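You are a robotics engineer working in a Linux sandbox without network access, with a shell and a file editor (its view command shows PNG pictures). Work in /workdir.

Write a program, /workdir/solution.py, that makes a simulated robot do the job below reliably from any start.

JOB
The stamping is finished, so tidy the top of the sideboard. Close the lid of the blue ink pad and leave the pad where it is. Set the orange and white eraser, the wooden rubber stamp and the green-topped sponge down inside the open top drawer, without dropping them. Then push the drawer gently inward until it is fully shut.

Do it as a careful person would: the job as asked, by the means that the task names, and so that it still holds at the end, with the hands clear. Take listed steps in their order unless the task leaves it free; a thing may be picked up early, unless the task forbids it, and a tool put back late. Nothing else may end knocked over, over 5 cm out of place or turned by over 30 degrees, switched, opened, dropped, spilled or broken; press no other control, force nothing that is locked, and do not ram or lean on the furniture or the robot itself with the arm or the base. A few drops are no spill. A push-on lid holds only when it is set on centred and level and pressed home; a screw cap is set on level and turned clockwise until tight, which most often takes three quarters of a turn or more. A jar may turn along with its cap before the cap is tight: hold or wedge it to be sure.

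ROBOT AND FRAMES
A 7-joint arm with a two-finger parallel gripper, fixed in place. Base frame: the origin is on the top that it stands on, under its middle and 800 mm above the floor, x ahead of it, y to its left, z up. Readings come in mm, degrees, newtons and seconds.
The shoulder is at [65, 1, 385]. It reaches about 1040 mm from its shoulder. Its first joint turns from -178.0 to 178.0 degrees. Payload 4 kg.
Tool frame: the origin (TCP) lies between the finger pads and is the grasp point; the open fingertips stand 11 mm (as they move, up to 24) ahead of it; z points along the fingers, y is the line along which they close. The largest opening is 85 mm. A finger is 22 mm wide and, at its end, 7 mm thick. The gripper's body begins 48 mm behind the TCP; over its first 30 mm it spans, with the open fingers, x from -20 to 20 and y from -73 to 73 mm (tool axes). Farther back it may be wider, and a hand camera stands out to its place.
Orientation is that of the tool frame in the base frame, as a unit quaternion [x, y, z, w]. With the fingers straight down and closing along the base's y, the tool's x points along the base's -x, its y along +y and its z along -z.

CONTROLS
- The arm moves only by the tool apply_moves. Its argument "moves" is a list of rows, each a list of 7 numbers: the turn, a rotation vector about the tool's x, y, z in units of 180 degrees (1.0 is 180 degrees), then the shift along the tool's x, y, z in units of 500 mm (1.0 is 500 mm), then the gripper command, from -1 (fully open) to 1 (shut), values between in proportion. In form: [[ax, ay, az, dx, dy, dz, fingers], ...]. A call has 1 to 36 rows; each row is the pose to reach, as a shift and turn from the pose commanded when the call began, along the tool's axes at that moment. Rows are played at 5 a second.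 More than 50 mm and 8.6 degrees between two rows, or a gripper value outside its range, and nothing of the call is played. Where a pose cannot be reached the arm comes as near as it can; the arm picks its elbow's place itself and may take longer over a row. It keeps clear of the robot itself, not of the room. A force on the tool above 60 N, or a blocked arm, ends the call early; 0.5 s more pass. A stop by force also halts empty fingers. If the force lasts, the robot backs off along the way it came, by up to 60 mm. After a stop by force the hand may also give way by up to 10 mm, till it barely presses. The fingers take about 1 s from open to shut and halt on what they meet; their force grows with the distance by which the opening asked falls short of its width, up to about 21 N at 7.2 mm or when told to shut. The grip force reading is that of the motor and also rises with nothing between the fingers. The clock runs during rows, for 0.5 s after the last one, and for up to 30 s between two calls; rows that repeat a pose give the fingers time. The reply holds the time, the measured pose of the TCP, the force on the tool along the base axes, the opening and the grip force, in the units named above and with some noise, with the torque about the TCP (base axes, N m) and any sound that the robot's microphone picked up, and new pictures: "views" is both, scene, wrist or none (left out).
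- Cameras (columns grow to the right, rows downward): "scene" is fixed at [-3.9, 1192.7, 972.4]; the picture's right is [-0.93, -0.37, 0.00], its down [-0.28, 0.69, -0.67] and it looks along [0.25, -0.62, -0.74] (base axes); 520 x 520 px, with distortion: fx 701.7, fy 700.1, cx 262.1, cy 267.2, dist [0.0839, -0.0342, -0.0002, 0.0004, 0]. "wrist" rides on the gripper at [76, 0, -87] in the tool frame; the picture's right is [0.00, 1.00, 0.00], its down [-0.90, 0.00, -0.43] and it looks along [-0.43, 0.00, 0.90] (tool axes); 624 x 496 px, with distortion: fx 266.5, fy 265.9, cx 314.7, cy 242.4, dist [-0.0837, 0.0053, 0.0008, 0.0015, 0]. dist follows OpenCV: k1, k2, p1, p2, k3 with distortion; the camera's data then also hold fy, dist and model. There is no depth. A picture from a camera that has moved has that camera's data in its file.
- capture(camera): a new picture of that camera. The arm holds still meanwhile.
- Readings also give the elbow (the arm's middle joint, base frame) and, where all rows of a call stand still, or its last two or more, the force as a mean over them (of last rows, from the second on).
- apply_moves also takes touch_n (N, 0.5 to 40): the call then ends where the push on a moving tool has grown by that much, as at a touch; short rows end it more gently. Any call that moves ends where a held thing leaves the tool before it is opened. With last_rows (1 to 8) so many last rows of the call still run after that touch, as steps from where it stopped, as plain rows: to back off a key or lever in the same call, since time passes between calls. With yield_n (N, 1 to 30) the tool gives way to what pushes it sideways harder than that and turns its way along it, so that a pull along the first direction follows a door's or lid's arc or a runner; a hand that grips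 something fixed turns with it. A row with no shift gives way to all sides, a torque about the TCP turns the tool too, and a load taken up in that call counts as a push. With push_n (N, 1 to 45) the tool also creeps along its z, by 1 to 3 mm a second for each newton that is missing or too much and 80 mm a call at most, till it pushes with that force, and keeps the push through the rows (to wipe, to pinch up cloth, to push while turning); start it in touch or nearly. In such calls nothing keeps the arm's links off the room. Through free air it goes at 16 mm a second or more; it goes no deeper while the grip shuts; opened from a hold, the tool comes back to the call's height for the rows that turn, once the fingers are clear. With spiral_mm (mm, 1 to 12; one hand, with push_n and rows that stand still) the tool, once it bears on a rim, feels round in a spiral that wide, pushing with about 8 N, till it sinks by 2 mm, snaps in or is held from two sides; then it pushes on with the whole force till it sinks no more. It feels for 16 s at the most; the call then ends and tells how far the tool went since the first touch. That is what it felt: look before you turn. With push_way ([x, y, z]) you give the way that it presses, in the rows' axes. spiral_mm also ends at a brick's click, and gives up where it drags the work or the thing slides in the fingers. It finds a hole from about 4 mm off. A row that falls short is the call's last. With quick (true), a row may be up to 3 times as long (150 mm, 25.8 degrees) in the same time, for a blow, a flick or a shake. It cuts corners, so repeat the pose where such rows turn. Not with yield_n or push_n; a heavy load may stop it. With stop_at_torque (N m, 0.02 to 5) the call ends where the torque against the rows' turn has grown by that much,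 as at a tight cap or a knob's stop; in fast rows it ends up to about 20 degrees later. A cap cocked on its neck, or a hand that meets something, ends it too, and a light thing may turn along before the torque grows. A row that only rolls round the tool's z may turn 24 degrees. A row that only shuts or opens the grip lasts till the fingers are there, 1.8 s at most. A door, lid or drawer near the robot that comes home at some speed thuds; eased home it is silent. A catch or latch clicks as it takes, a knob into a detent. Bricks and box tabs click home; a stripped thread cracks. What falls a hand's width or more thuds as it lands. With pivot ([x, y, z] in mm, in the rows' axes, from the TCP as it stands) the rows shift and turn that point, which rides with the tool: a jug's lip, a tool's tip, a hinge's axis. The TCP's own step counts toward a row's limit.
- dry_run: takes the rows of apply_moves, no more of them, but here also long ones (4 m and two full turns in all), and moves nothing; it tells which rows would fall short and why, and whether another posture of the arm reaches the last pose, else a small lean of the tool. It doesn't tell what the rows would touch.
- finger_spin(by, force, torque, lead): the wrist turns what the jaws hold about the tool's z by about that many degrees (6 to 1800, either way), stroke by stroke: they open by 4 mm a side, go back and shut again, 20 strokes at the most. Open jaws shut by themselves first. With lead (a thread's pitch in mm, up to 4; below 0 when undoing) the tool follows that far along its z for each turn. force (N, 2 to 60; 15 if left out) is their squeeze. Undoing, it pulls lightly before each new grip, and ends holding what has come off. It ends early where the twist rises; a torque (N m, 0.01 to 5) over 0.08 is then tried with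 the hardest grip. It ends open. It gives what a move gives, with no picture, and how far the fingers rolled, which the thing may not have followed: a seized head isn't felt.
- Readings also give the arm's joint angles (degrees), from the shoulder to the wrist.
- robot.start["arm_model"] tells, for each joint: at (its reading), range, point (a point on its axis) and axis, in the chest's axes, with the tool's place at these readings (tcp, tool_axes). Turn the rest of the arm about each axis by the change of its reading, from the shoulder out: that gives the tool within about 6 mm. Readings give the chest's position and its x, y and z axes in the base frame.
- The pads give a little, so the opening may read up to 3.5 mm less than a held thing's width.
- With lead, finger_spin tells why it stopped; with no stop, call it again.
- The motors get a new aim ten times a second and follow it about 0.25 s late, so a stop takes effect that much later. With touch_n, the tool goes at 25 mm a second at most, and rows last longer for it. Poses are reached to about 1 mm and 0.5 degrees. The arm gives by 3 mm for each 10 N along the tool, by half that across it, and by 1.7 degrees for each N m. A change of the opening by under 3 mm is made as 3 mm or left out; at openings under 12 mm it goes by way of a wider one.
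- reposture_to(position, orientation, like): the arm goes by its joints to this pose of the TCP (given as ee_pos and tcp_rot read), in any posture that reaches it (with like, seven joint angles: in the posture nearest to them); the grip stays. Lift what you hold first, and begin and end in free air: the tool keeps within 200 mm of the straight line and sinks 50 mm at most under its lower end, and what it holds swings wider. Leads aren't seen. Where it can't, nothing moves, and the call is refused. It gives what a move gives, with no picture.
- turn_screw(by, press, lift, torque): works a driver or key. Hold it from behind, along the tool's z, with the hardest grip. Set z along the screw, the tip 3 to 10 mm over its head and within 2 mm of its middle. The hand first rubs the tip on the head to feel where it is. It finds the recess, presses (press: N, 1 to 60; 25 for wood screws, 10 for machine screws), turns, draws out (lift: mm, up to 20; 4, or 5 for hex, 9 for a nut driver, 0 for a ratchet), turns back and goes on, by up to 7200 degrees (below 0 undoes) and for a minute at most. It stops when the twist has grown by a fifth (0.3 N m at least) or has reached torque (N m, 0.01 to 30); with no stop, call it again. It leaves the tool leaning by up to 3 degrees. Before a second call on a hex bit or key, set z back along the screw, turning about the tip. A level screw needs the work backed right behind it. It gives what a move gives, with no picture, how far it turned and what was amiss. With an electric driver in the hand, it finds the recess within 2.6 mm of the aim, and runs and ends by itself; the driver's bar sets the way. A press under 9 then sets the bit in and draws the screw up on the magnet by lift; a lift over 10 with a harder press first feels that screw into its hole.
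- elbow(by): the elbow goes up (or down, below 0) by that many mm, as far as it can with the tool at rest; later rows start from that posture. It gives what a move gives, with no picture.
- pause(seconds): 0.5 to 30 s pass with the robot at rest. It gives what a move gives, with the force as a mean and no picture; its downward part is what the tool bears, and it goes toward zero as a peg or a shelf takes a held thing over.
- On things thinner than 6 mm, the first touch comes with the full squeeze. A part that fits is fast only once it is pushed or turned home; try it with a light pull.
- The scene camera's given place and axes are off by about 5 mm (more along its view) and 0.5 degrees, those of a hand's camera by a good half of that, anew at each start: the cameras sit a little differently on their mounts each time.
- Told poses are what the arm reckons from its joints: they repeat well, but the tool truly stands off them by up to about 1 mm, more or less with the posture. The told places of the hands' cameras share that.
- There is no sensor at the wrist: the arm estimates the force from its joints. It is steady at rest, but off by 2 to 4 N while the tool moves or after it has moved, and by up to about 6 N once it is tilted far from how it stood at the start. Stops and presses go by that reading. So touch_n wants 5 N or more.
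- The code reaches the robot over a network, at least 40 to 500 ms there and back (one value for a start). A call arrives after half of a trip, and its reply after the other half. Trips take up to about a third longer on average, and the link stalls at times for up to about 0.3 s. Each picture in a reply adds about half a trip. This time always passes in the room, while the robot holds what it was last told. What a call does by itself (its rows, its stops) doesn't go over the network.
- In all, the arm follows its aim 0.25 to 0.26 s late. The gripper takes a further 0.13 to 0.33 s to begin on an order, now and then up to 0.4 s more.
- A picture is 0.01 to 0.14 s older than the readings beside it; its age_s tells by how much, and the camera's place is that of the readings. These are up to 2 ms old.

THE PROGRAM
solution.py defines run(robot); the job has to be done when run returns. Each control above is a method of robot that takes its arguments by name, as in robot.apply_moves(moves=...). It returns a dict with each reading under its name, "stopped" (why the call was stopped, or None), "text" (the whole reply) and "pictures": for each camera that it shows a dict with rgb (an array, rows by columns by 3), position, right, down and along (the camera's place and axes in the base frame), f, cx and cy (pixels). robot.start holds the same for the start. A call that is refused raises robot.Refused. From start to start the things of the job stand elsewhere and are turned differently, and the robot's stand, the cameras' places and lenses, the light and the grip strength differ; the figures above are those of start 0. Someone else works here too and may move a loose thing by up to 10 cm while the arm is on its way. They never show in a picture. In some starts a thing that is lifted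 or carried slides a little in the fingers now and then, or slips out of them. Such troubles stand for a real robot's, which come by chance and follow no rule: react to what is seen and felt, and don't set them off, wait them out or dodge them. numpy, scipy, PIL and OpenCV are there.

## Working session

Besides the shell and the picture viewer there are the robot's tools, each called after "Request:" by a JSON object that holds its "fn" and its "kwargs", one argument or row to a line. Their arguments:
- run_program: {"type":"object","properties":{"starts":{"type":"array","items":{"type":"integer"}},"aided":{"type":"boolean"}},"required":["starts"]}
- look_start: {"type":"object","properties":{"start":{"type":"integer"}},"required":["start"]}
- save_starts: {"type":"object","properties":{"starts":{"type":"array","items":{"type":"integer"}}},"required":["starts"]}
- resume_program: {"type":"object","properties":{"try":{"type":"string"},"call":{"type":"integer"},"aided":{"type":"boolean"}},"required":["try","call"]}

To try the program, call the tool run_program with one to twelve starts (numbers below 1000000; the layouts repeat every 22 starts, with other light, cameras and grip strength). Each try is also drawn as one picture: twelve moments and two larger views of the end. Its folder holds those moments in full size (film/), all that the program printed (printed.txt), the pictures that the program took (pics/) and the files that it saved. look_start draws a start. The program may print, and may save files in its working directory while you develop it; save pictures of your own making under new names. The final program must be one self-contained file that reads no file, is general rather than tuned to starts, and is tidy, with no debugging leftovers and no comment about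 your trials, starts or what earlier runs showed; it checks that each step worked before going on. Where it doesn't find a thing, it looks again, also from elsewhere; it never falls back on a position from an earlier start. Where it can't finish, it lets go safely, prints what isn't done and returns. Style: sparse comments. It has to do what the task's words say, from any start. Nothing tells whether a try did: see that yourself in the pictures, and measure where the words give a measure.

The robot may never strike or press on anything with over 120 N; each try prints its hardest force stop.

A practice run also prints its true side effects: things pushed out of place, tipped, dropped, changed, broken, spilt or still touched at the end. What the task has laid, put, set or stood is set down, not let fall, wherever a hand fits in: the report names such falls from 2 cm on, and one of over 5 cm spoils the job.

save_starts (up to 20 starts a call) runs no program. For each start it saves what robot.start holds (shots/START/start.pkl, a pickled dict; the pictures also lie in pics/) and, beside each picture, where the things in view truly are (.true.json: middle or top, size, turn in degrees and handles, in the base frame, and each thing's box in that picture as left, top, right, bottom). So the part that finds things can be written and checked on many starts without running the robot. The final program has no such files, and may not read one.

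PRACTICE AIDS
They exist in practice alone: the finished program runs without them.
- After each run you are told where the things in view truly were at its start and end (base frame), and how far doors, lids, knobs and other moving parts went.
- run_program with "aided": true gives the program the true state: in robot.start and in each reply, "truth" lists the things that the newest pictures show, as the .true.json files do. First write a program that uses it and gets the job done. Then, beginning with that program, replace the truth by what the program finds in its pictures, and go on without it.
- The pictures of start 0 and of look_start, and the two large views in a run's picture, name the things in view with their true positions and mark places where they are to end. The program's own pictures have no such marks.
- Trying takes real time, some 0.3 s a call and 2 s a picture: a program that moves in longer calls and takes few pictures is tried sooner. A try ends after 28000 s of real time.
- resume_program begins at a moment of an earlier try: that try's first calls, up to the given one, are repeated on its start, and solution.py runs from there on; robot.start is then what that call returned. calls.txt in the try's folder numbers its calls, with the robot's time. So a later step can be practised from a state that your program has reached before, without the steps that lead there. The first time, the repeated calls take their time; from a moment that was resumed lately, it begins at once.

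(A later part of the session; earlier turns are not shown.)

```bash
cd /workdir; cat src/d_plan.py src/e_arm.py
```

```text
# ---------------------------------------------------------------- planning

BASE = Frame(0, 0, 0)
SHOULDER, UPPER_ARM, FOREARM, WRIST = np.array([60.0, 0.0, 385.0]), 421.0, 314.0, 311.0
CAMERA = np.array([76.0, 0.0, -86.7])
ROBOT = [post(BASE, (-120, 120), (-120, 220), 100), post(BASE, (60,), (0,), 450, 55), post(BASE, (-75,), (180,), FAR, 35)]
ROBOT_OUTLINE = [block((-120, 120), (-120, 220), (58, 100)), drum(110, (0, 60)), drum(50, (100, 400)) + (60, 0, 0),
                 drum(40, (100, 400)) + (-75, 180, 0)]
PITCHES = (0, 12, -12, 22, -22, 32, -32)
LEAST_GAP = 4.0


def outline_points(corners, spacing=11.0):
    corners = np.array(corners, float)
    steps = [np.linspace(a, b, int(np.linalg.norm(b - a) / spacing) + 1, endpoint=False)
             for a, b in zip(corners, corners[1:])]
    return np.concatenate(steps + [corners[-1:]])


@functools.lru_cache(maxsize=None)
def hand_points(opening):
    """Points on the skin of the hand and the wrist, in the tool frame."""
    half, tip = opening / 2, fingertip(opening)
    knuckle = knuckle_reach(opening)
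    finger = outline_points([(11, half, tip), (11, half + 7.5, tip), (11, half + 7.5, tip - 33), (19, half + 9, tip - 35),
                             (19, half + 31, tip - 48), (19, knuckle, -68), (19, knuckle, -92)])
    palm = outline_points([(20, half, tip - 38), (20, 10, -50), (30, 10, -90)], 20)
    quarter = np.r_[finger, palm]
    return np.concatenate([quarter * (x, y, 1) for x in (1, -1) for y in (1, -1)] + [
        block((-55, -35), (-16, 16), (-125, -83)), block((45, 65, 95), (-15, 15), (-115, -82)),
        block((70,), (-45, 0, 45), (-170, -150)), block((40,), (-45, 45), (-170, -150)),
        drum(46, np.arange(-130, -270, -25), 10), drum(62, (-270, -315, -360), 10)])


def raised(pose, by):
    return pose + np.array([0, 0, by, 0, 0, 0])


def at_height(pose, height):
    return raised(pose, height - pose[2])


def between(poses, step, turn_step):
    """Evenly spaced poses from each of these to the next, without the first."""
    path = []
    for a, b in zip(poses, poses[1:]):
        count = max(np.linalg.norm(b[:3] - a[:3]) / step, np.linalg.norm(b[3:] - a[3:]) / turn_step, 1)
        path += list(np.linspace(a, b, int(np.ceil(count)) + 1)[1:])


def carried(poses, points):
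    """Points that ride with the tool, at each of the poses."""
    poses = np.asarray(poses, float)
    return points @ np.swapaxes(tool_axes(poses), -1, -2) + poses[..., None, :3]


def clearance(points, solids):
    return np.min([solid.distance(points).min(axis=-1) for solid in solids], axis=0)


def azimuth(poses):
    return np.degrees(np.arctan2(poses[..., 1] - SHOULDER[1], poses[..., 0] - SHOULDER[0]))


def unwound(poses):
    """The same poses, with the yaw that keeps the last joint nearest to its middle."""
    poses = np.array(poses, float)
    poses[..., 3] = azimuth(poses) + wrap(poses[..., 3] - azimuth(poses))
    return poses


def limits(poses):
    """How much the arm's stretch has to spare, and how far the last joint is wound."""
    poses = np.asarray(poses, float)
    span = np.linalg.norm(carried(poses, np.array([[0, 0, -WRIST]]))[..., 0, :] - SHOULDER, axis=-1)
    return np.minimum(UPPER_ARM + FOREARM - 12 - span, span - 252), poses[..., 3] - azimuth(poses)


def reachable(path):
    spare, twist = limits(path)
    return spare.min() > -5 and np.abs(twist).max() < max(168, abs(twist[0]) + 3)


def strain(poses):
    """A cost for poses near the limits of the arm; beyond them it is huge."""
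    spare, twist = limits(poses)
    twist = np.abs(wrap(twist))
    return 0.01 * twist + 0.1 * np.maximum(25 - spare, 0) + 100 * ((spare < 0) | (twist > 155))


def comfort(gap, enough):
    """A merit for a clearance: it grows quickly up to enough, then hardly; too little is ruled out."""
    return np.minimum(gap, enough) + 0.1 * np.minimum(gap, 3 * enough) - np.where(gap < LEAST_GAP, 100, 0)


def ranked(items, merits):
    return [items[k] for k in np.argsort(-np.asarray(merits), kind="stable") if merits[k] > -50]


class Grasp:
    """A pose of the tool in the frame of a thing, so that the thing stays level wherever it is taken.

    With a skew the fingers come at the thing a little askew and turn it as they shut.
    """

    def __init__(self, rest, point, yaw, width, pitch, skew=0):
        self.rest, self.point, self.width, self.skew = rest, np.array(point), width, skew
        self.opening = min(width + 22 + abs(skew) / 3, FULL_OPENING)
        self.release = min(width + 14, FULL_OPENING)
        axes = tool_axes((0, 0, 0, yaw, pitch, 0))
        tip = fingertip(width if rest.firm else 0.3 * width)
        position = self.point - (tip - min(point[2], 23)) * axes[:, 2]
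        lowest = position[2] + tip * axes[2, 2] - 11 * abs(axes[2, 0])
        position[2] += max((2.0 if rest.firm else 4.0) - lowest, 0)
        self.local = np.r_[position, yaw, pitch, 0]
        x, y, height = rest.size / (2, 2, 1)
        foot = outline_points([(x, y, 0), (-x, y, 0), (-x, -y, 0), (x, -y, 0), (x, y, 0)], 16)
        self.load = (np.r_[foot, drum(min(y, 17), (0.8 * height,), 8)] - position) @ axes
        self.cost = 0.15 * abs(pitch) + 0.25 * abs(point[0]) + 0.25 * abs(skew) + (4 if width > rest.size[1] + 5 else 0)

    def pickup(self, frame):
        turned = Frame(*frame.world(self.point)[:2], frame.yaw + self.skew, frame.origin[2])
        position = turned.world(self.local[:3] - self.point * (1, 1, 0))
        return unwound(np.r_[position, self.local[3:] + (turned.yaw, 0, 0)])

    def thing_frame(self, pose, floor):
        yaw = pose[3] - self.local[3]
        return Frame(*(pose[:3] - turn("z", yaw) @ self.local[:3])[:2], yaw, floor)


def plan_grasps(thing, solids):
    """The ways to take a thing with their merits, the best first."""
    options = []
    for (point, yaw, width), flip, pitch in itertools.product(thing.rest.grips, (0, 180), PITCHES):
        for skew in (0, 20, -20) if width < 25 else (0,):
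            grasp = Grasp(thing.rest, point, yaw + flip, width, pitch, skew)
            pose = grasp.pickup(thing.frame)
            gap = clearance(carried(pose, np.r_[hand_points(grasp.opening), hand_points(width)]), solids)
            effort = strain([raised(pose, by) for by in (0, 60, 120)]).max()
            options.append((grasp, comfort(gap, 14) - grasp.cost - effort))
    return ranked(options, [merit for _, merit in options])


def plan_spots(grasp, frame, area, solids, kept=(), shunned=()):
    """Tool poses that set the thing down in an area of a frame, the best first, and the best merit.

    The thing also stays out of the kept solids, and off the shunned ones if that comes cheap.
    """
    hand = hand_points(grasp.release)
    (x0, x1), (y0, y1), floor = area

    def poses(places):
        x, y, yaw = np.moveaxis(np.asarray(places, float), -1, 0)
        position = frame.world(np.stack([x, y, 0 * x + floor + grasp.local[2]], axis=-1))
        return np.concatenate([position, np.stack([yaw + frame.yaw, 0 * x + grasp.local[4], 0 * x], axis=-1)], axis=-1)

    def merit(places):
        pose = poses(places)
        load = carried(pose, grasp.load)
        gap = np.minimum(clearance(carried(pose, hand), solids), clearance(load, [*solids, *kept]))
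        overlap = np.clip(-clearance(load, shunned), 0, 20) if shunned else 0
        outside = np.any((places[..., :2] < (x0, y0)) | (places[..., :2] > (x1, y1)), axis=-1)
        return np.minimum(gap, 14) + 0.1 * np.minimum(gap, 40) - strain(pose) - 0.1 * overlap - 200 * outside, gap

    grid = block(np.linspace(x0, x1, 11), np.linspace(y0, y1, 6), range(0, 360, 30))
    starts = grid[np.argsort(-merit(grid)[0])[:5]]
    found = sorted((climb(lambda place: merit(place)[0], start, (12, 10, 12), 2) for start in starts), key=lambda f: -f[1])
    found = [(place, value) for place, value in found if merit(place)[1] >= LEAST_GAP and value > -50]
    return [unwound(poses(place)) for place, _ in found], (found[0][1] if found else -np.inf)


def room_for(grasp, pose):
    """Solids round the thing and the lower part of the hand at a pose."""
    frame = Frame(*pose[:2], pose[3], pose[2] - grasp.local[2])
    points = frame.local(carried(pose, np.r_[hand_points(grasp.release), grasp.load]))
    layers = [(low, points[points[:, 2] < high]) for low, high in ((-50, 35), (35, 90))]
    return [Solid(frame, (*layer[:, :2].min(axis=0), low), (*layer[:, :2].max(axis=0), FAR), 4) for low, layer in layers]


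def plan_routes(start, goal, points, solids, lowest, hubs, allowed=None):
    """Ways up, across and down to a goal, the lowest first; the hand may stop at a hub to turn."""
    ends = [at_height(start, 400), at_height(goal, 400)]
    wanted = min(24.0, clearance(carried(ends, points), solids).min() - 2)
    for height in np.arange(max(start[2], goal[2], lowest), 380, 25):
        first, last = at_height(start, height), at_height(goal, height)
        ways = [[first, last]]
        for hub in sorted(hubs, key=lambda hub: np.linalg.norm(hub - first[:3]) + np.linalg.norm(hub - last[:3])):
            before, after = np.r_[hub[:2], first[2:]], np.r_[hub[:2], last[2:]]
            ways += [[first, before, last], [first, after, last], [first, before, after, last]]
        for way in ways:
            path = between(way, 25, 10)
            if reachable(path) and (allowed is None or all(map(allowed, path))):
                if clearance(carried(path, points), solids).min() >= wanted:
                    yield way + [goal]


def plan_lid_pushes(pad, solids):
    """Paths on which the shut fingertips push the lid over from behind, the best first."""
    radius = PAD_SIZE[1] - 12
    arc = [(radius * np.cos(a), HINGE_HEIGHT + radius * np.sin(a))
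           for a in np.radians(np.linspace(min(pad.angle + 30, 90), 25, 6))]
    if pad.angle > 70:
        _, y, z = pad.frame.local(pad.on_lid((0, PAD_SIZE[1], LID_THICKNESS)))
        arc = [(min(y - pad.hinge[1] - 10, -10), min(z - 8, arc[0][1])), (-5, min(z - 8, arc[0][1]))] + arc[1:]
    arc.append((arc[-1][0], PAD_SIZE[2] + 3))
    tips = block((-11, 11), (-7.5, 7.5), (fingertip(0),))
    paths, costs = [], []
    for x, yaw, pitch in itertools.product((0, -20, 20, -38, 38), range(0, 360, 30), (0, 15, -15, 30, -30)):
        corners = tips @ tool_axes((0, 0, 0, yaw, pitch, 0)).T
        lead = np.array([corners[:, 0].mean(), corners[:, 1].max(), corners[:, 2].min()])
        points = pad.frame.world([(x, pad.hinge[1] + y, z) for y, z in arc] - lead)
        path = np.c_[points, np.tile((pad.frame.yaw + yaw, pitch, 0), (len(arc), 1))]
        path[:, 3] = unwound(path[0])[3]
        paths.append(path)
        costs.append(0.1 * abs(x) + 0.15 * abs(pitch) + (1.5 if yaw % 90 else 0))
    checked = np.array(paths)[:, (0, len(arc) // 2, -1)]
    gaps = clearance(carried(checked, hand_points(0)), solids).min(axis=1)
    return ranked(paths, comfort(gaps, 18) - strain(checked).max(axis=1) - costs)


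def plan_vantages(point, height, solids):
    """Poses at a height with the camera above a point, or as near to that as there is room for."""
    shifts = block((0, -40, 40, -90, 90), (0, -40, 40, -90, 90), (0,))
    angles = block(range(0, 360, 30), (10, 25), (0,))
    poses = np.array([np.r_[np.r_[point[:2], height] + shift, angle] for shift in shifts for angle in angles])
    poses[:, :2] -= (tool_axes(poses) @ CAMERA)[:, :2]
    gaps = clearance(carried(poses, hand_points(FULL_OPENING)), solids)
    offsets = np.repeat(np.linalg.norm(shifts, axis=1), len(angles))
    return ranked(unwound(poses), comfort(gaps - 15, 15) - 2 * strain(poses) - 0.12 * offsets)


def plan_drawer_push(board):
    """Poses that carry the shut fingertips from before the open drawer's front to just past its shut place.

    The hand leans outward, as it has to under the top's overhang, wherever the reach allows it.
    """
    toward_robot = np.sign(board.frame.local((0, 0, 0))[0])
    faces = np.r_[np.arange(board.face + 22, SHUT_FACE + 30, -30), SHUT_FACE - 8]
    for x in toward_robot * np.array([0, 50, 100, 150]):
        path = []
        for y in faces:
            options = np.array([np.r_[board.frame.world((x, y, FRONT_TOP - 38)), board.frame.yaw + 90, -lean, 0]
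                                for lean in range(38, 11, -2)])
            options[:, :3] -= tool_axes(options) @ (-11, 0, fingertip(0))
            path += list(options[strain(options) < 3][:1])
        if len(path) == len(faces) and path[-1][4] < -35:
            path = np.array(path)
            path[:, 3] = unwound(path[0])[3]
            yield path


# ---------------------------------------------------------------- the arm

class Arm:
    def __init__(self, robot):
        self.robot, self.asked = robot, FULL_OPENING
        self.read(robot.start)

    def read(self, reply):
        self.axes = Rotation.from_quat(reply["tcp_rot"]).as_matrix()
        yaw, pitch, roll = Rotation.from_matrix(self.axes).as_euler("ZYX", degrees=True)
        self.pose = np.r_[reply["ee_pos"], yaw, -pitch, wrap(roll - 180)]
        wound = azimuth(self.pose) + reply["joint angles"][6]
        self.pose[3] = wound + wrap(yaw - wound)
        self.opening, self.elbow, self.heard = reply["opening"], np.array(reply["elbow"]), reply.get("heard")
        return reply["stopped"] if "stopped" in reply else None

    def rows(self, path):
        turns = Rotation.from_matrix(self.axes.T @ tool_axes(path)).as_rotvec() / np.pi
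        for before, after in zip(turns, turns[1:]):
            if np.linalg.norm(after - before) > 1:
                after *= 1 - 2 / np.linalg.norm(after)
        shifts = (path[:, :3] - self.pose[:3]) @ self.axes / 500
        return np.c_[turns, shifts, np.full(len(path), 1 - 2 * self.asked / FULL_OPENING)].tolist()

    def can(self, poses):
        path = between([self.pose, *poses], 60, 20)
        path = path[np.unique(np.linspace(0, len(path) - 1, 36).round().astype(int))]
        text = self.robot.dry_run(moves=self.rows(path))["text"]
        if "fall short" in text:
            print("DRY", self.pose.round(), poses[-1].round(), len(poses), text[:260])
        return "fall short" not in text

    def move(self, poses, step=35.0, touch=None, smooth=False):
        """Goes through the poses, resting at each unless smooth. Returns why it was stopped, or None."""
        poses = [self.pose, *poses]
        path = between(poses if smooth else np.repeat(poses, 2, axis=0)[1:], step, 7)
        options = {"touch_n": touch} if touch else {}
        for first in range(0, len(path), 36):
            stopped = self.read(self.robot.apply_moves(moves=self.rows(path[first:first + 36]), **options))
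            if stopped:
                return stopped
        return None

    def go(self, poses, step=35.0, touch=None, smooth=False):
        stopped = self.move(poses, step, touch, smooth)
        if stopped:
            raise Setback(stopped)
        if np.linalg.norm(self.pose[:3] - poses[-1][:3]) > 8:
            raise Setback("the arm fell short of its goal")

    def fingers(self, opening):
        self.asked = opening
        self.read(self.robot.apply_moves(moves=[[0] * 6 + [1 - 2 * opening / FULL_OPENING]] * 3))

    def wait(self, seconds):
        self.read(self.robot.pause(seconds=seconds))

    def raise_elbow(self):
        """Brings the elbow back over the line from shoulder to wrist, where it is far from the wall."""
        line = carried(self.pose, np.array([[0, 0, -WRIST]]))[0] - SHOULDER
        side = np.cross(UP, line)
        if abs((self.elbow - SHOULDER) @ side) > 45 * np.linalg.norm(side):
            self.read(self.robot.elbow(by=200))
```

```bash
cd /workdir; cat src/f_job.py
```

```text
# ---------------------------------------------------------------- the job

HOVER, CARRY_GAP = 150.0, 45.0
ATTEMPTS = 5


class Job:
    def __init__(self, robot):
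        self.robot, self.arm = robot, Arm(robot)
        self.white, self.shift = white_point(robot.start["pictures"]["wrist"]["rgb"]), np.zeros(3)
        self.board = self.pad = self.held = None
        self.things, self.stowed = {}, {}
        self.cups, self.scale, self.contents, self.flat = [], [], [], []

    # ---- looking

    def shot(self):
        return self.robot.capture(camera="wrist")["pictures"]["wrist"], self.arm.pose, self.arm.opening

    def view(self, shot=None, zoom=1.0):
        picture, pose, opening = shot or self.shot()
        hidden = [carried(pose, part) for part in finger_parts(opening)] + ROBOT_OUTLINE
        return View(picture, self.white, self.shift, hidden, zoom)

    def top_solids(self, without=None):
        loose = [thing for name, thing in {**self.things, "pad": self.pad}.items() if thing and name != without]
        return [*ROBOT, self.board.wall(), *self.scale, *itertools.chain(*self.cups, *(thing.solids() for thing in loose))]

    def drawer_solids(self):
        return [*self.board.solids(), *self.contents, *itertools.chain(*(thing.solids() for thing in self.stowed.values()))]

    def solids(self):
        return self.top_solids() + self.drawer_solids()

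    def note(self, views):
        """Takes in what the views show of the top."""
        for name in THINGS:
            if name not in self.stowed and not (name in self.things and follow(self.things[name], views)):
                found = find_thing(name, views, 0, self.board.on_top)
                if found:
                    self.things[name] = found
        for cup in find_cups(views, self.board):
            if all(np.linalg.norm(cup[0].frame.origin - known[0].frame.origin) > 15 for known in self.cups):
                self.cups.append(cup)

    def look_over(self, point, height):
        self.arm.fingers(FULL_OPENING)
        self.travel(plan_vantages(point, height, self.solids())[:6])
        return self.view()

    def search(self, found):
        """Looks over the top from one place after another, until found(view) gives something."""
        base = self.board.frame.local((0, 0, 0))[0]
        for ahead, y in itertools.product((400, 580, 260, 740), (-90, -310)):
            try:
                result = found(self.look_over(self.board.frame.world((base - np.sign(base) * ahead, y, 0)), 230))
            except Setback:
                continue
            if result:
                return result
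        return None

    def away(self, x, y, z, pitch):
        """A pose over the sideboard with the camera facing away from the robot; x counts away from it too."""
        side = -np.sign(self.board.frame.local((0, 0, 0))[0])
        return unwound(np.r_[self.board.frame.world((side * x, y, z)), self.board.frame.yaw + 90 - 90 * side, pitch, 0])

    def drawer_candidates(self):
        scene = self.robot.start["pictures"]["scene"]
        yield from find_sideboards(View(scene, white_point(scene["rgb"]), zoom=0.5))[:3]
        home = at_height(self.arm.pose, 360)
        for twist in (120, 40, -40, -120):
            self.arm.go([at_height(self.arm.pose, 360), np.r_[home[:3], azimuth(home) + twist, 0, 0]])
            yield from find_sideboards(self.view(zoom=0.5))[:1]

    def find_drawer(self):
        """Goes over each place where the drawer seems to be, until the hand's camera confirms one."""
        for self.board in self.drawer_candidates():
            try:
                self.travel([self.away(-60, 90, 230, 15)], 230)
            except Setback:
                continue
            shot = self.shot()
            self.white = white_point(shot[0]["rgb"])
            view, rough = self.view(shot, 0.7), self.board.frame
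            starts = [(*rough.world((x, 0, 0))[:2], rough.yaw, 200) for x in (0, -60, 60)]
            self.board, quality = fit_sideboard([view], starts, (20, 20, 4, 20))
            if quality > 0.5 and self.board.setting(view) > 0.4 and self.board.on_top((0, 0, 0)):
                return shot
        raise Setback("the open drawer was not found")

    def survey(self):
        self.arm.fingers(FULL_OPENING)
        shots = [self.find_drawer()]
        base = -abs(self.board.frame.local((0, 0, 0))[0])
        for ahead, pitch in ((540, 15), (370, 0)):
            self.travel([self.away(base + ahead, -170, 300, pitch)])
            shots.append(self.shot())
        tools = [(picture["position"] - tool_axes(pose) @ CAMERA, tool_axes(pose)) for picture, pose, _ in shots]
        self.shift = mount_shift([self.view(shot) for shot in shots], tools)
        views = [self.view(shot) for shot in shots]
        rough = self.board
        start = (*rough.frame.origin[:2], rough.frame.yaw, rough.face - SHUT_FACE)
        self.board, _ = fit_sideboard(views[:1], [start], (10, 6, 2, 8))
        self.contents, self.flat = find_contents(views[0], self.board)
        self.scale = find_scale(views, self.board)
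        self.pad = find_pad(views, self.board.on_top)
        self.note(views)

    # ---- moving

    def travel(self, goals, lowest=HOVER):
        """Goes to the first of the goals that a clear way leads to."""
        points, allowed, step = hand_points(self.arm.asked), None, 40
        if self.held:
            points = np.r_[hand_points(self.held.width), self.held.load]
            allowed, step = self.over_furniture, 25
        hubs = self.board.frame.world(block((-200, -100, 0, 100), (-200, -70, 60), (0,)))
        for goal in goals:
            routes = plan_routes(self.arm.pose, goal, points, self.solids(), lowest, hubs, allowed)
            for route in itertools.islice(routes, 5):
                if self.arm.can(route):
                    self.arm.go(route, step)
                    if not self.held:
                        self.arm.raise_elbow()
                    return goal
        raise Setback("no clear way was found")

    def over_furniture(self, pose):
        point = self.held.thing_frame(pose, 0).origin
        return self.board.on_top(point, 5) or self.board.in_drawer(point)

    def rise(self, height=HOVER):
        if self.arm.pose[2] < height - 5:
            self.arm.move([at_height(self.arm.pose, height)], 25)

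    def feel_down(self, pose, early):
        """Goes down until it meets something at most early mm above the pose. Tells whether it did."""
        for _ in range(5):
            before = self.arm.pose[2]
            if not self.arm.move([raised(pose, -10)], 2.0, touch=5):
                return False
            self.check_hold()
            above = self.arm.pose[2] - pose[2]
            if above < 3 or before - self.arm.pose[2] < 2:
                return above < early
        return False

    # ---- the lid

    def look_at_pad(self):
        """The pad as it shows from above its hinge, from where both sides of the lid are seen, or None."""
        view = self.look_over(self.pad.frame.world(self.pad.hinge + (0, -25, 0)), 190)
        self.note([view])
        x, y, _ = self.pad.frame.origin
        pad, quality = fit_pad([view], [(x, y, self.pad.frame.yaw, angle) for angle in (2, 30, 70, 105)], (6, 6, 6, 10))
        print("pad", round(pad.angle, 1), round(quality, 2), (pad.frame.origin - self.pad.frame.origin).round(1))
        inked = find_pad([view], self.board.on_top)
        if inked and np.linalg.norm(inked.frame.origin - pad.frame.origin) > 10:
            return inked
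        return pad if quality > 0.5 else inked

    def close_lid(self):
        self.pad = self.pad and self.look_at_pad()
        if not self.pad:
            self.pad = self.search(lambda view: find_pad([view], self.board.on_top))
            self.pad = self.pad and self.look_at_pad()
        if not self.pad:
            raise Setback("the ink pad was not found")
        paths = plan_lid_pushes(self.pad, self.top_solids("pad"))[:8]
        self.arm.fingers(0)
        above = [at_height(path[0], HOVER) for path in paths]
        chosen = self.travel(above)
        path = next(path for path, pose in zip(paths, above) if pose is chosen)
        self.arm.go([raised(path[0], 25)], 25)
        self.arm.go([path[0]], 5, touch=10)
        self.arm.go(list(path[1:-1]), 6, smooth=True)
        pressed = self.feel_down(path[-1], 3)
        print("lid", pressed, (self.arm.pose - path[-1]).round(1))
        self.rise()
        seen = self.look_at_pad()
        if not pressed or seen and seen.angle > 12:
            self.pad = seen or self.pad
            raise Setback("the lid is not shut")
        self.pad.angle = 0

    # ---- the three things

    def drawer_area(self):
        return (35 - INSIDE_HALF, INSIDE_HALF - 35), (20, self.board.face + INSIDE_FRONT - 20), DRAWER_FLOOR

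    def spots(self, grasp, kept):
        return plan_spots(grasp, self.board.frame, self.drawer_area(), self.drawer_solids(), kept, self.flat)

    def room_for_sponge(self):
        """The sponge comes last and is the hardest to fit in, so its place is kept free."""
        rest = THINGS["sponge"][2][0]
        options = [(*self.spots(grasp, ()), grasp) for grasp in (Grasp(rest, *rest.grips[0], pitch) for pitch in PITCHES[:3])]
        poses, _, grasp = max(options, key=lambda option: option[1] - option[2].cost)
        return room_for(grasp, poses[0]) if poses else []

    def plan(self, thing):
        """Grasps that also let the thing be set down in the drawer, the best first, each with its spots there."""
        grasps = plan_grasps(thing, self.top_solids(thing.name))
        last = thing.name == "sponge" or "sponge" in self.stowed
        for kept in ([],) if last else (self.room_for_sponge(), []):
            tried, plans = {}, []
            for grasp, merit in grasps:
                if plans and max(plan[0] for plan in plans) > merit + 11:
                    break
                key = tuple(grasp.local.round())
                if key not in tried and sum(other[4] == key[4] for other in tried) < (5 if thing.name == "stamp" else 2):
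                    tried[key] = self.spots(grasp, kept)
                spots, room = tried.get(key, ([], 0))
                plans += [(merit + room, grasp, spots)] if spots else []
            if plans:
                return [plan[1:] for plan in sorted(plans, key=lambda plan: -plan[0])]
        raise Setback(f"there is no room to take the {thing.name} and set it down")

    def locate(self, name):
        def found(view):
            self.note([view])
            return self.things.get(name)

        if not (self.things.get(name) or self.search(found)):
            raise Setback(f"the {name} was not found")
        return self.things[name]

    def approach(self, name):
        """Brings the open fingers just over the thing, looking on the way. Returns the grasp and its spots."""
        doubted = False
        for _ in range(6):
            thing = self.locate(name)
            plans = self.plan(thing)[:6]
            above = [at_height(grasp.pickup(thing.frame), HOVER) for grasp, _ in plans]
            self.arm.fingers(FULL_OPENING)
            chosen = self.travel(above)
            grasp, spots = next(plan for plan, pose in zip(plans, above) if pose is chosen)
            view = self.view()
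            thing = self.things[name] = follow(thing, [view])
            if not thing:
                del self.things[name]
            self.note([view])
            if not thing:
                print(name, "not there")
                continue
            pose = grasp.pickup(thing.frame)
            if clearance(carried(pose, hand_points(grasp.opening)), self.top_solids(name)) < LEAST_GAP / 2:
                continue
            self.arm.fingers(grasp.opening)
            self.arm.go([at_height(pose, HOVER), raised(pose, thing.rest.size[2] - grasp.point[2] + 45)], 25)
            near = follow(thing, [self.view()])
            print(name, "q", round(thing.quality, 2), near and (round(near.quality, 2), (near.frame.origin - thing.frame.origin).round(1)),
                  "pitch", grasp.local[4], "skew", grasp.skew, "w", grasp.width)
            if near or doubted:
                self.things[name] = near or thing
                return grasp, spots
            doubted = True
            self.rise()
        raise Setback(f"the {name} could not be approached")

    def holding(self):
        width, firm = self.held.width, self.held.rest.firm
        return width - 9 < self.arm.opening < width + 5 if firm else 6 < self.arm.opening < width

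    def check_hold(self):
        if self.held and not self.holding():
            raise Setback("the grip is empty")

    def take(self, name):
        grasp, spots = self.approach(name)
        pose = grasp.pickup(self.things[name].frame)
        self.arm.go([at_height(pose, self.arm.pose[2]), pose], 5, touch=10)
        self.arm.fingers(0)
        self.held, self.source, self.targets = grasp, pose, spots
        print(name, "grip", self.arm.opening)
        self.check_hold()
        del self.things[name]
        self.arm.go([raised(pose, CARRY_GAP)], 10)
        self.check_hold()

    def set_down(self, pose):
        self.arm.go([raised(pose, 35)], 18)
        self.check_hold()
        if not self.feel_down(pose, 25):
            raise Setback("it did not come to rest where the floor should be")
        print("down", (self.arm.pose - pose).round(1), self.arm.opening)
        self.arm.fingers(self.held.release)
        self.held = None
        self.arm.move([raised(self.arm.pose, 40)], 8)
        self.rise(110)

    def put(self, name):
        height = self.held.local[2] + CARRY_GAP
        above = [at_height(pose, height) for pose in self.targets]
        chosen = self.travel(above, height)
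        self.check_hold()
        pose = self.targets.pop(next(k for k, pose in enumerate(above) if pose is chosen))
        print(name, "to", self.board.frame.local(pose[:3]).round(), round(wrap(pose[3] - self.board.frame.yaw)))
        self.set_down(pose)

    def see_in_drawer(self, names):
        """Looks into the drawer and notes which of these things lie there."""
        for x, y in ((-30, 90), (-30, 190), (80, 60)):
            view = self.look_over(self.board.frame.world((x, y, 0)), 130)
            for name in names:
                found = name in self.stowed and follow(self.stowed[name], [view])
                found = found or find_thing(name, [view], DRAWER_FLOOR, self.board.in_drawer)
                if found:
                    self.stowed[name] = found
                    print(name, "in drawer", self.board.frame.local(found.frame.origin).round(), round(found.quality, 2))
                    names = [other for other in names if other != name]
            if not names:
                return True
        return False

    def stow(self, name):
        if not self.held:
            self.take(name)
        self.put(name)
        if not self.see_in_drawer([name]):
            raise Setback(f"the {name} is not seen in the drawer")

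    # ---- the drawer

    def shut_drawer(self):
        self.arm.fingers(0)
        paths = list(plan_drawer_push(self.board))
        above = [at_height(path[0], 90) for path in paths]
        chosen = self.travel(above, 90)
        path = next(path for path, pose in zip(paths, above) if pose is chosen)
        self.arm.go([path[0]], 20)
        self.arm.go(list(path[1:3]), 4, smooth=True)
        self.arm.go(list(path[3:-1]), 9, smooth=True)
        for _ in range(4):
            stopped = self.arm.move([path[-1]], 1.5, touch=12)
            face = self.board.frame.local(carried(self.arm.pose, np.array([[-11, 0, fingertip(0)]]))[0])[1]
            print("drawer", stopped, round(face, 1), self.arm.heard)
            if not stopped or face < SHUT_FACE + 5:
                break
        back = self.arm.pose + np.r_[self.board.frame.axes[:, 1] * 50, 0, 0, 0]
        self.arm.move([back, at_height(back, 120)], 20)


def run(robot):
    job = Job(robot)
    job.survey()
    print("survey", job.board.frame.origin.round(), round(job.board.frame.yaw, 1), round(job.board.face), list(job.things), len(job.cups))
    job.close_lid()
    for name in THINGS:
        job.stow(name)
    job.shut_drawer()
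```

```bash
cd /workdir; ls runs/009_start100 runs/009_start100/film; cat runs/009_start100/printed.txt; cat runs/009_start100/calls.txt | cut -c1-150 | head -120
```

```text
runs/009_start100:
calls.txt
film
film.png
pics
printed.txt
solution.py

runs/009_start100/film:
00_0s.png
01_16s.png
02_38s.png
03_51s.png
04_70s.png
05_85s.png
06_105s.png
07_120s.png
08_146s.png
09_164s.png
10_197s.png
11_218s.png
survey [550. 129.   0.] 359.9 211 ['eraser', 'stamp', 'sponge'] 2
pad 110.0 0.9 [ 0.4 -1.5  0. ]
lid True [ 0.5  0.6 -0.2 -0.1  0.1  0.2]
pad 0.0 0.95 [ 0.4 -0.8  0. ]
eraser q 0.91 (np.float64(0.9), array([ 0.2, -0.2,  0. ])) pitch -12.0 skew 0 w 22.0
eraser grip 22.0
eraser to [  -6.  133. -196.] -96
down [ 0.7 -0.5 -0.2  0.3  0.1  0.1] 22.0
eraser in drawer [  -5.  139. -224.] 0.79
stamp q 0.9 (np.float64(0.86), array([ 0.5, -0.5,  0. ])) pitch 0.0 skew 0 w 32.0
stamp grip 30.8
stamp to [ -60.  125. -162.] -66
down [ 1.1  0.4 -0.2  0.1  0.2  0.1] 30.8
stamp in drawer [ -60.  131. -224.] 0.5
sponge q 0.94 (np.float64(0.94), array([ 0. , -1.2,  0. ])) pitch 0.0 skew 0 w 60.0
sponge grip 22.3
sponge to [  81.   89. -196.] 39
down [ 0.9  1.3  8.5  0.  -0.  -0.4] 21.6
sponge in drawer [  80.   93. -224.] 0.76
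drawer None -12.2 click
1 1.2 s apply_moves
2 1.8 s dry_run
3 9.0 s apply_moves
4 9.1 s capture
5 9.4 s dry_run
6 12.6 s apply_moves
7 12.8 s capture
8 12.9 s dry_run
9 15.6 s apply_moves
10 15.7 s capture
11 18.9 s apply_moves
12 19.2 s dry_run
13 22.4 s apply_moves
14 22.5 s capture
15 25.5 s apply_moves
16 25.6 s dry_run
17 28.5 s apply_moves
18 29.7 s elbow
19 30.9 s apply_moves
20 32.7 s apply_moves
21 37.8 s apply_moves
22 40.8 s apply_moves
23 42.6 s apply_moves
24 45.0 s apply_moves
25 45.2 s dry_run
26 48.3 s apply_moves
27 48.4 s capture
28 50.5 s apply_moves
29 50.7 s dry_run
30 53.9 s apply_moves
31 54.0 s capture
32 56.1 s apply_moves
33 57.9 s apply_moves
34 58.0 s capture
35 61.5 s apply_moves
36 63.5 s apply_moves
37 65.3 s apply_moves
38 65.4 s dry_run
39 70.3 s apply_moves
40 73.9 s apply_moves
41 78.5 s apply_moves
42 80.1 s apply_moves
43 81.9 s apply_moves
44 84.9 s apply_moves
45 86.9 s apply_moves
46 87.1 s dry_run
47 92.7 s apply_moves
48 92.8 s capture
49 95.7 s apply_moves
50 95.8 s dry_run
51 99.4 s apply_moves
52 101.3 s elbow
53 101.4 s capture
54 103.3 s apply_moves
55 104.9 s apply_moves
56 105.0 s capture
57 108.9 s apply_moves
58 110.9 s apply_moves
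59 112.7 s apply_moves
60 112.9 s dry_run
61 120.3 s apply_moves
62 124.0 s apply_moves
63 128.8 s apply_moves
64 130.6 s apply_moves
65 132.4 s apply_moves
66 135.2 s apply_moves
67 137.2 s apply_moves
68 137.5 s dry_run
69 142.3 s apply_moves
70 142.4 s capture
71 143.8 s apply_moves
72 144.0 s dry_run
73 146.2 s apply_moves
74 146.3 s capture
75 147.9 s apply_moves
76 148.1 s dry_run
77 151.5 s apply_moves
78 151.6 s capture
79 152.9 s apply_moves
80 154.7 s apply_moves
81 154.8 s capture
82 158.7 s apply_moves
83 161.9 s apply_moves
84 163.8 s apply_moves
85 163.9 s dry_run
86 167.3 s apply_moves
87 170.9 s apply_moves
88 174.8 s apply_moves
89 176.6 s apply_moves
90 178.2 s apply_moves
91 180.2 s apply_moves
92 182.1 s apply_moves
93 185.2 s apply_moves
94 186.8 s apply_moves
95 187.0 s dry_run
96 190.0 s apply_moves
97 190.1 s capture
98 192.8 s apply_moves
99 193.0 s dry_run
100 197.1 s apply_moves
101 199.4 s apply_moves
102 203.2 s apply_moves
103 208.0 s apply_moves
104 214.4 s apply_moves
105 217.8 s apply_moves
```

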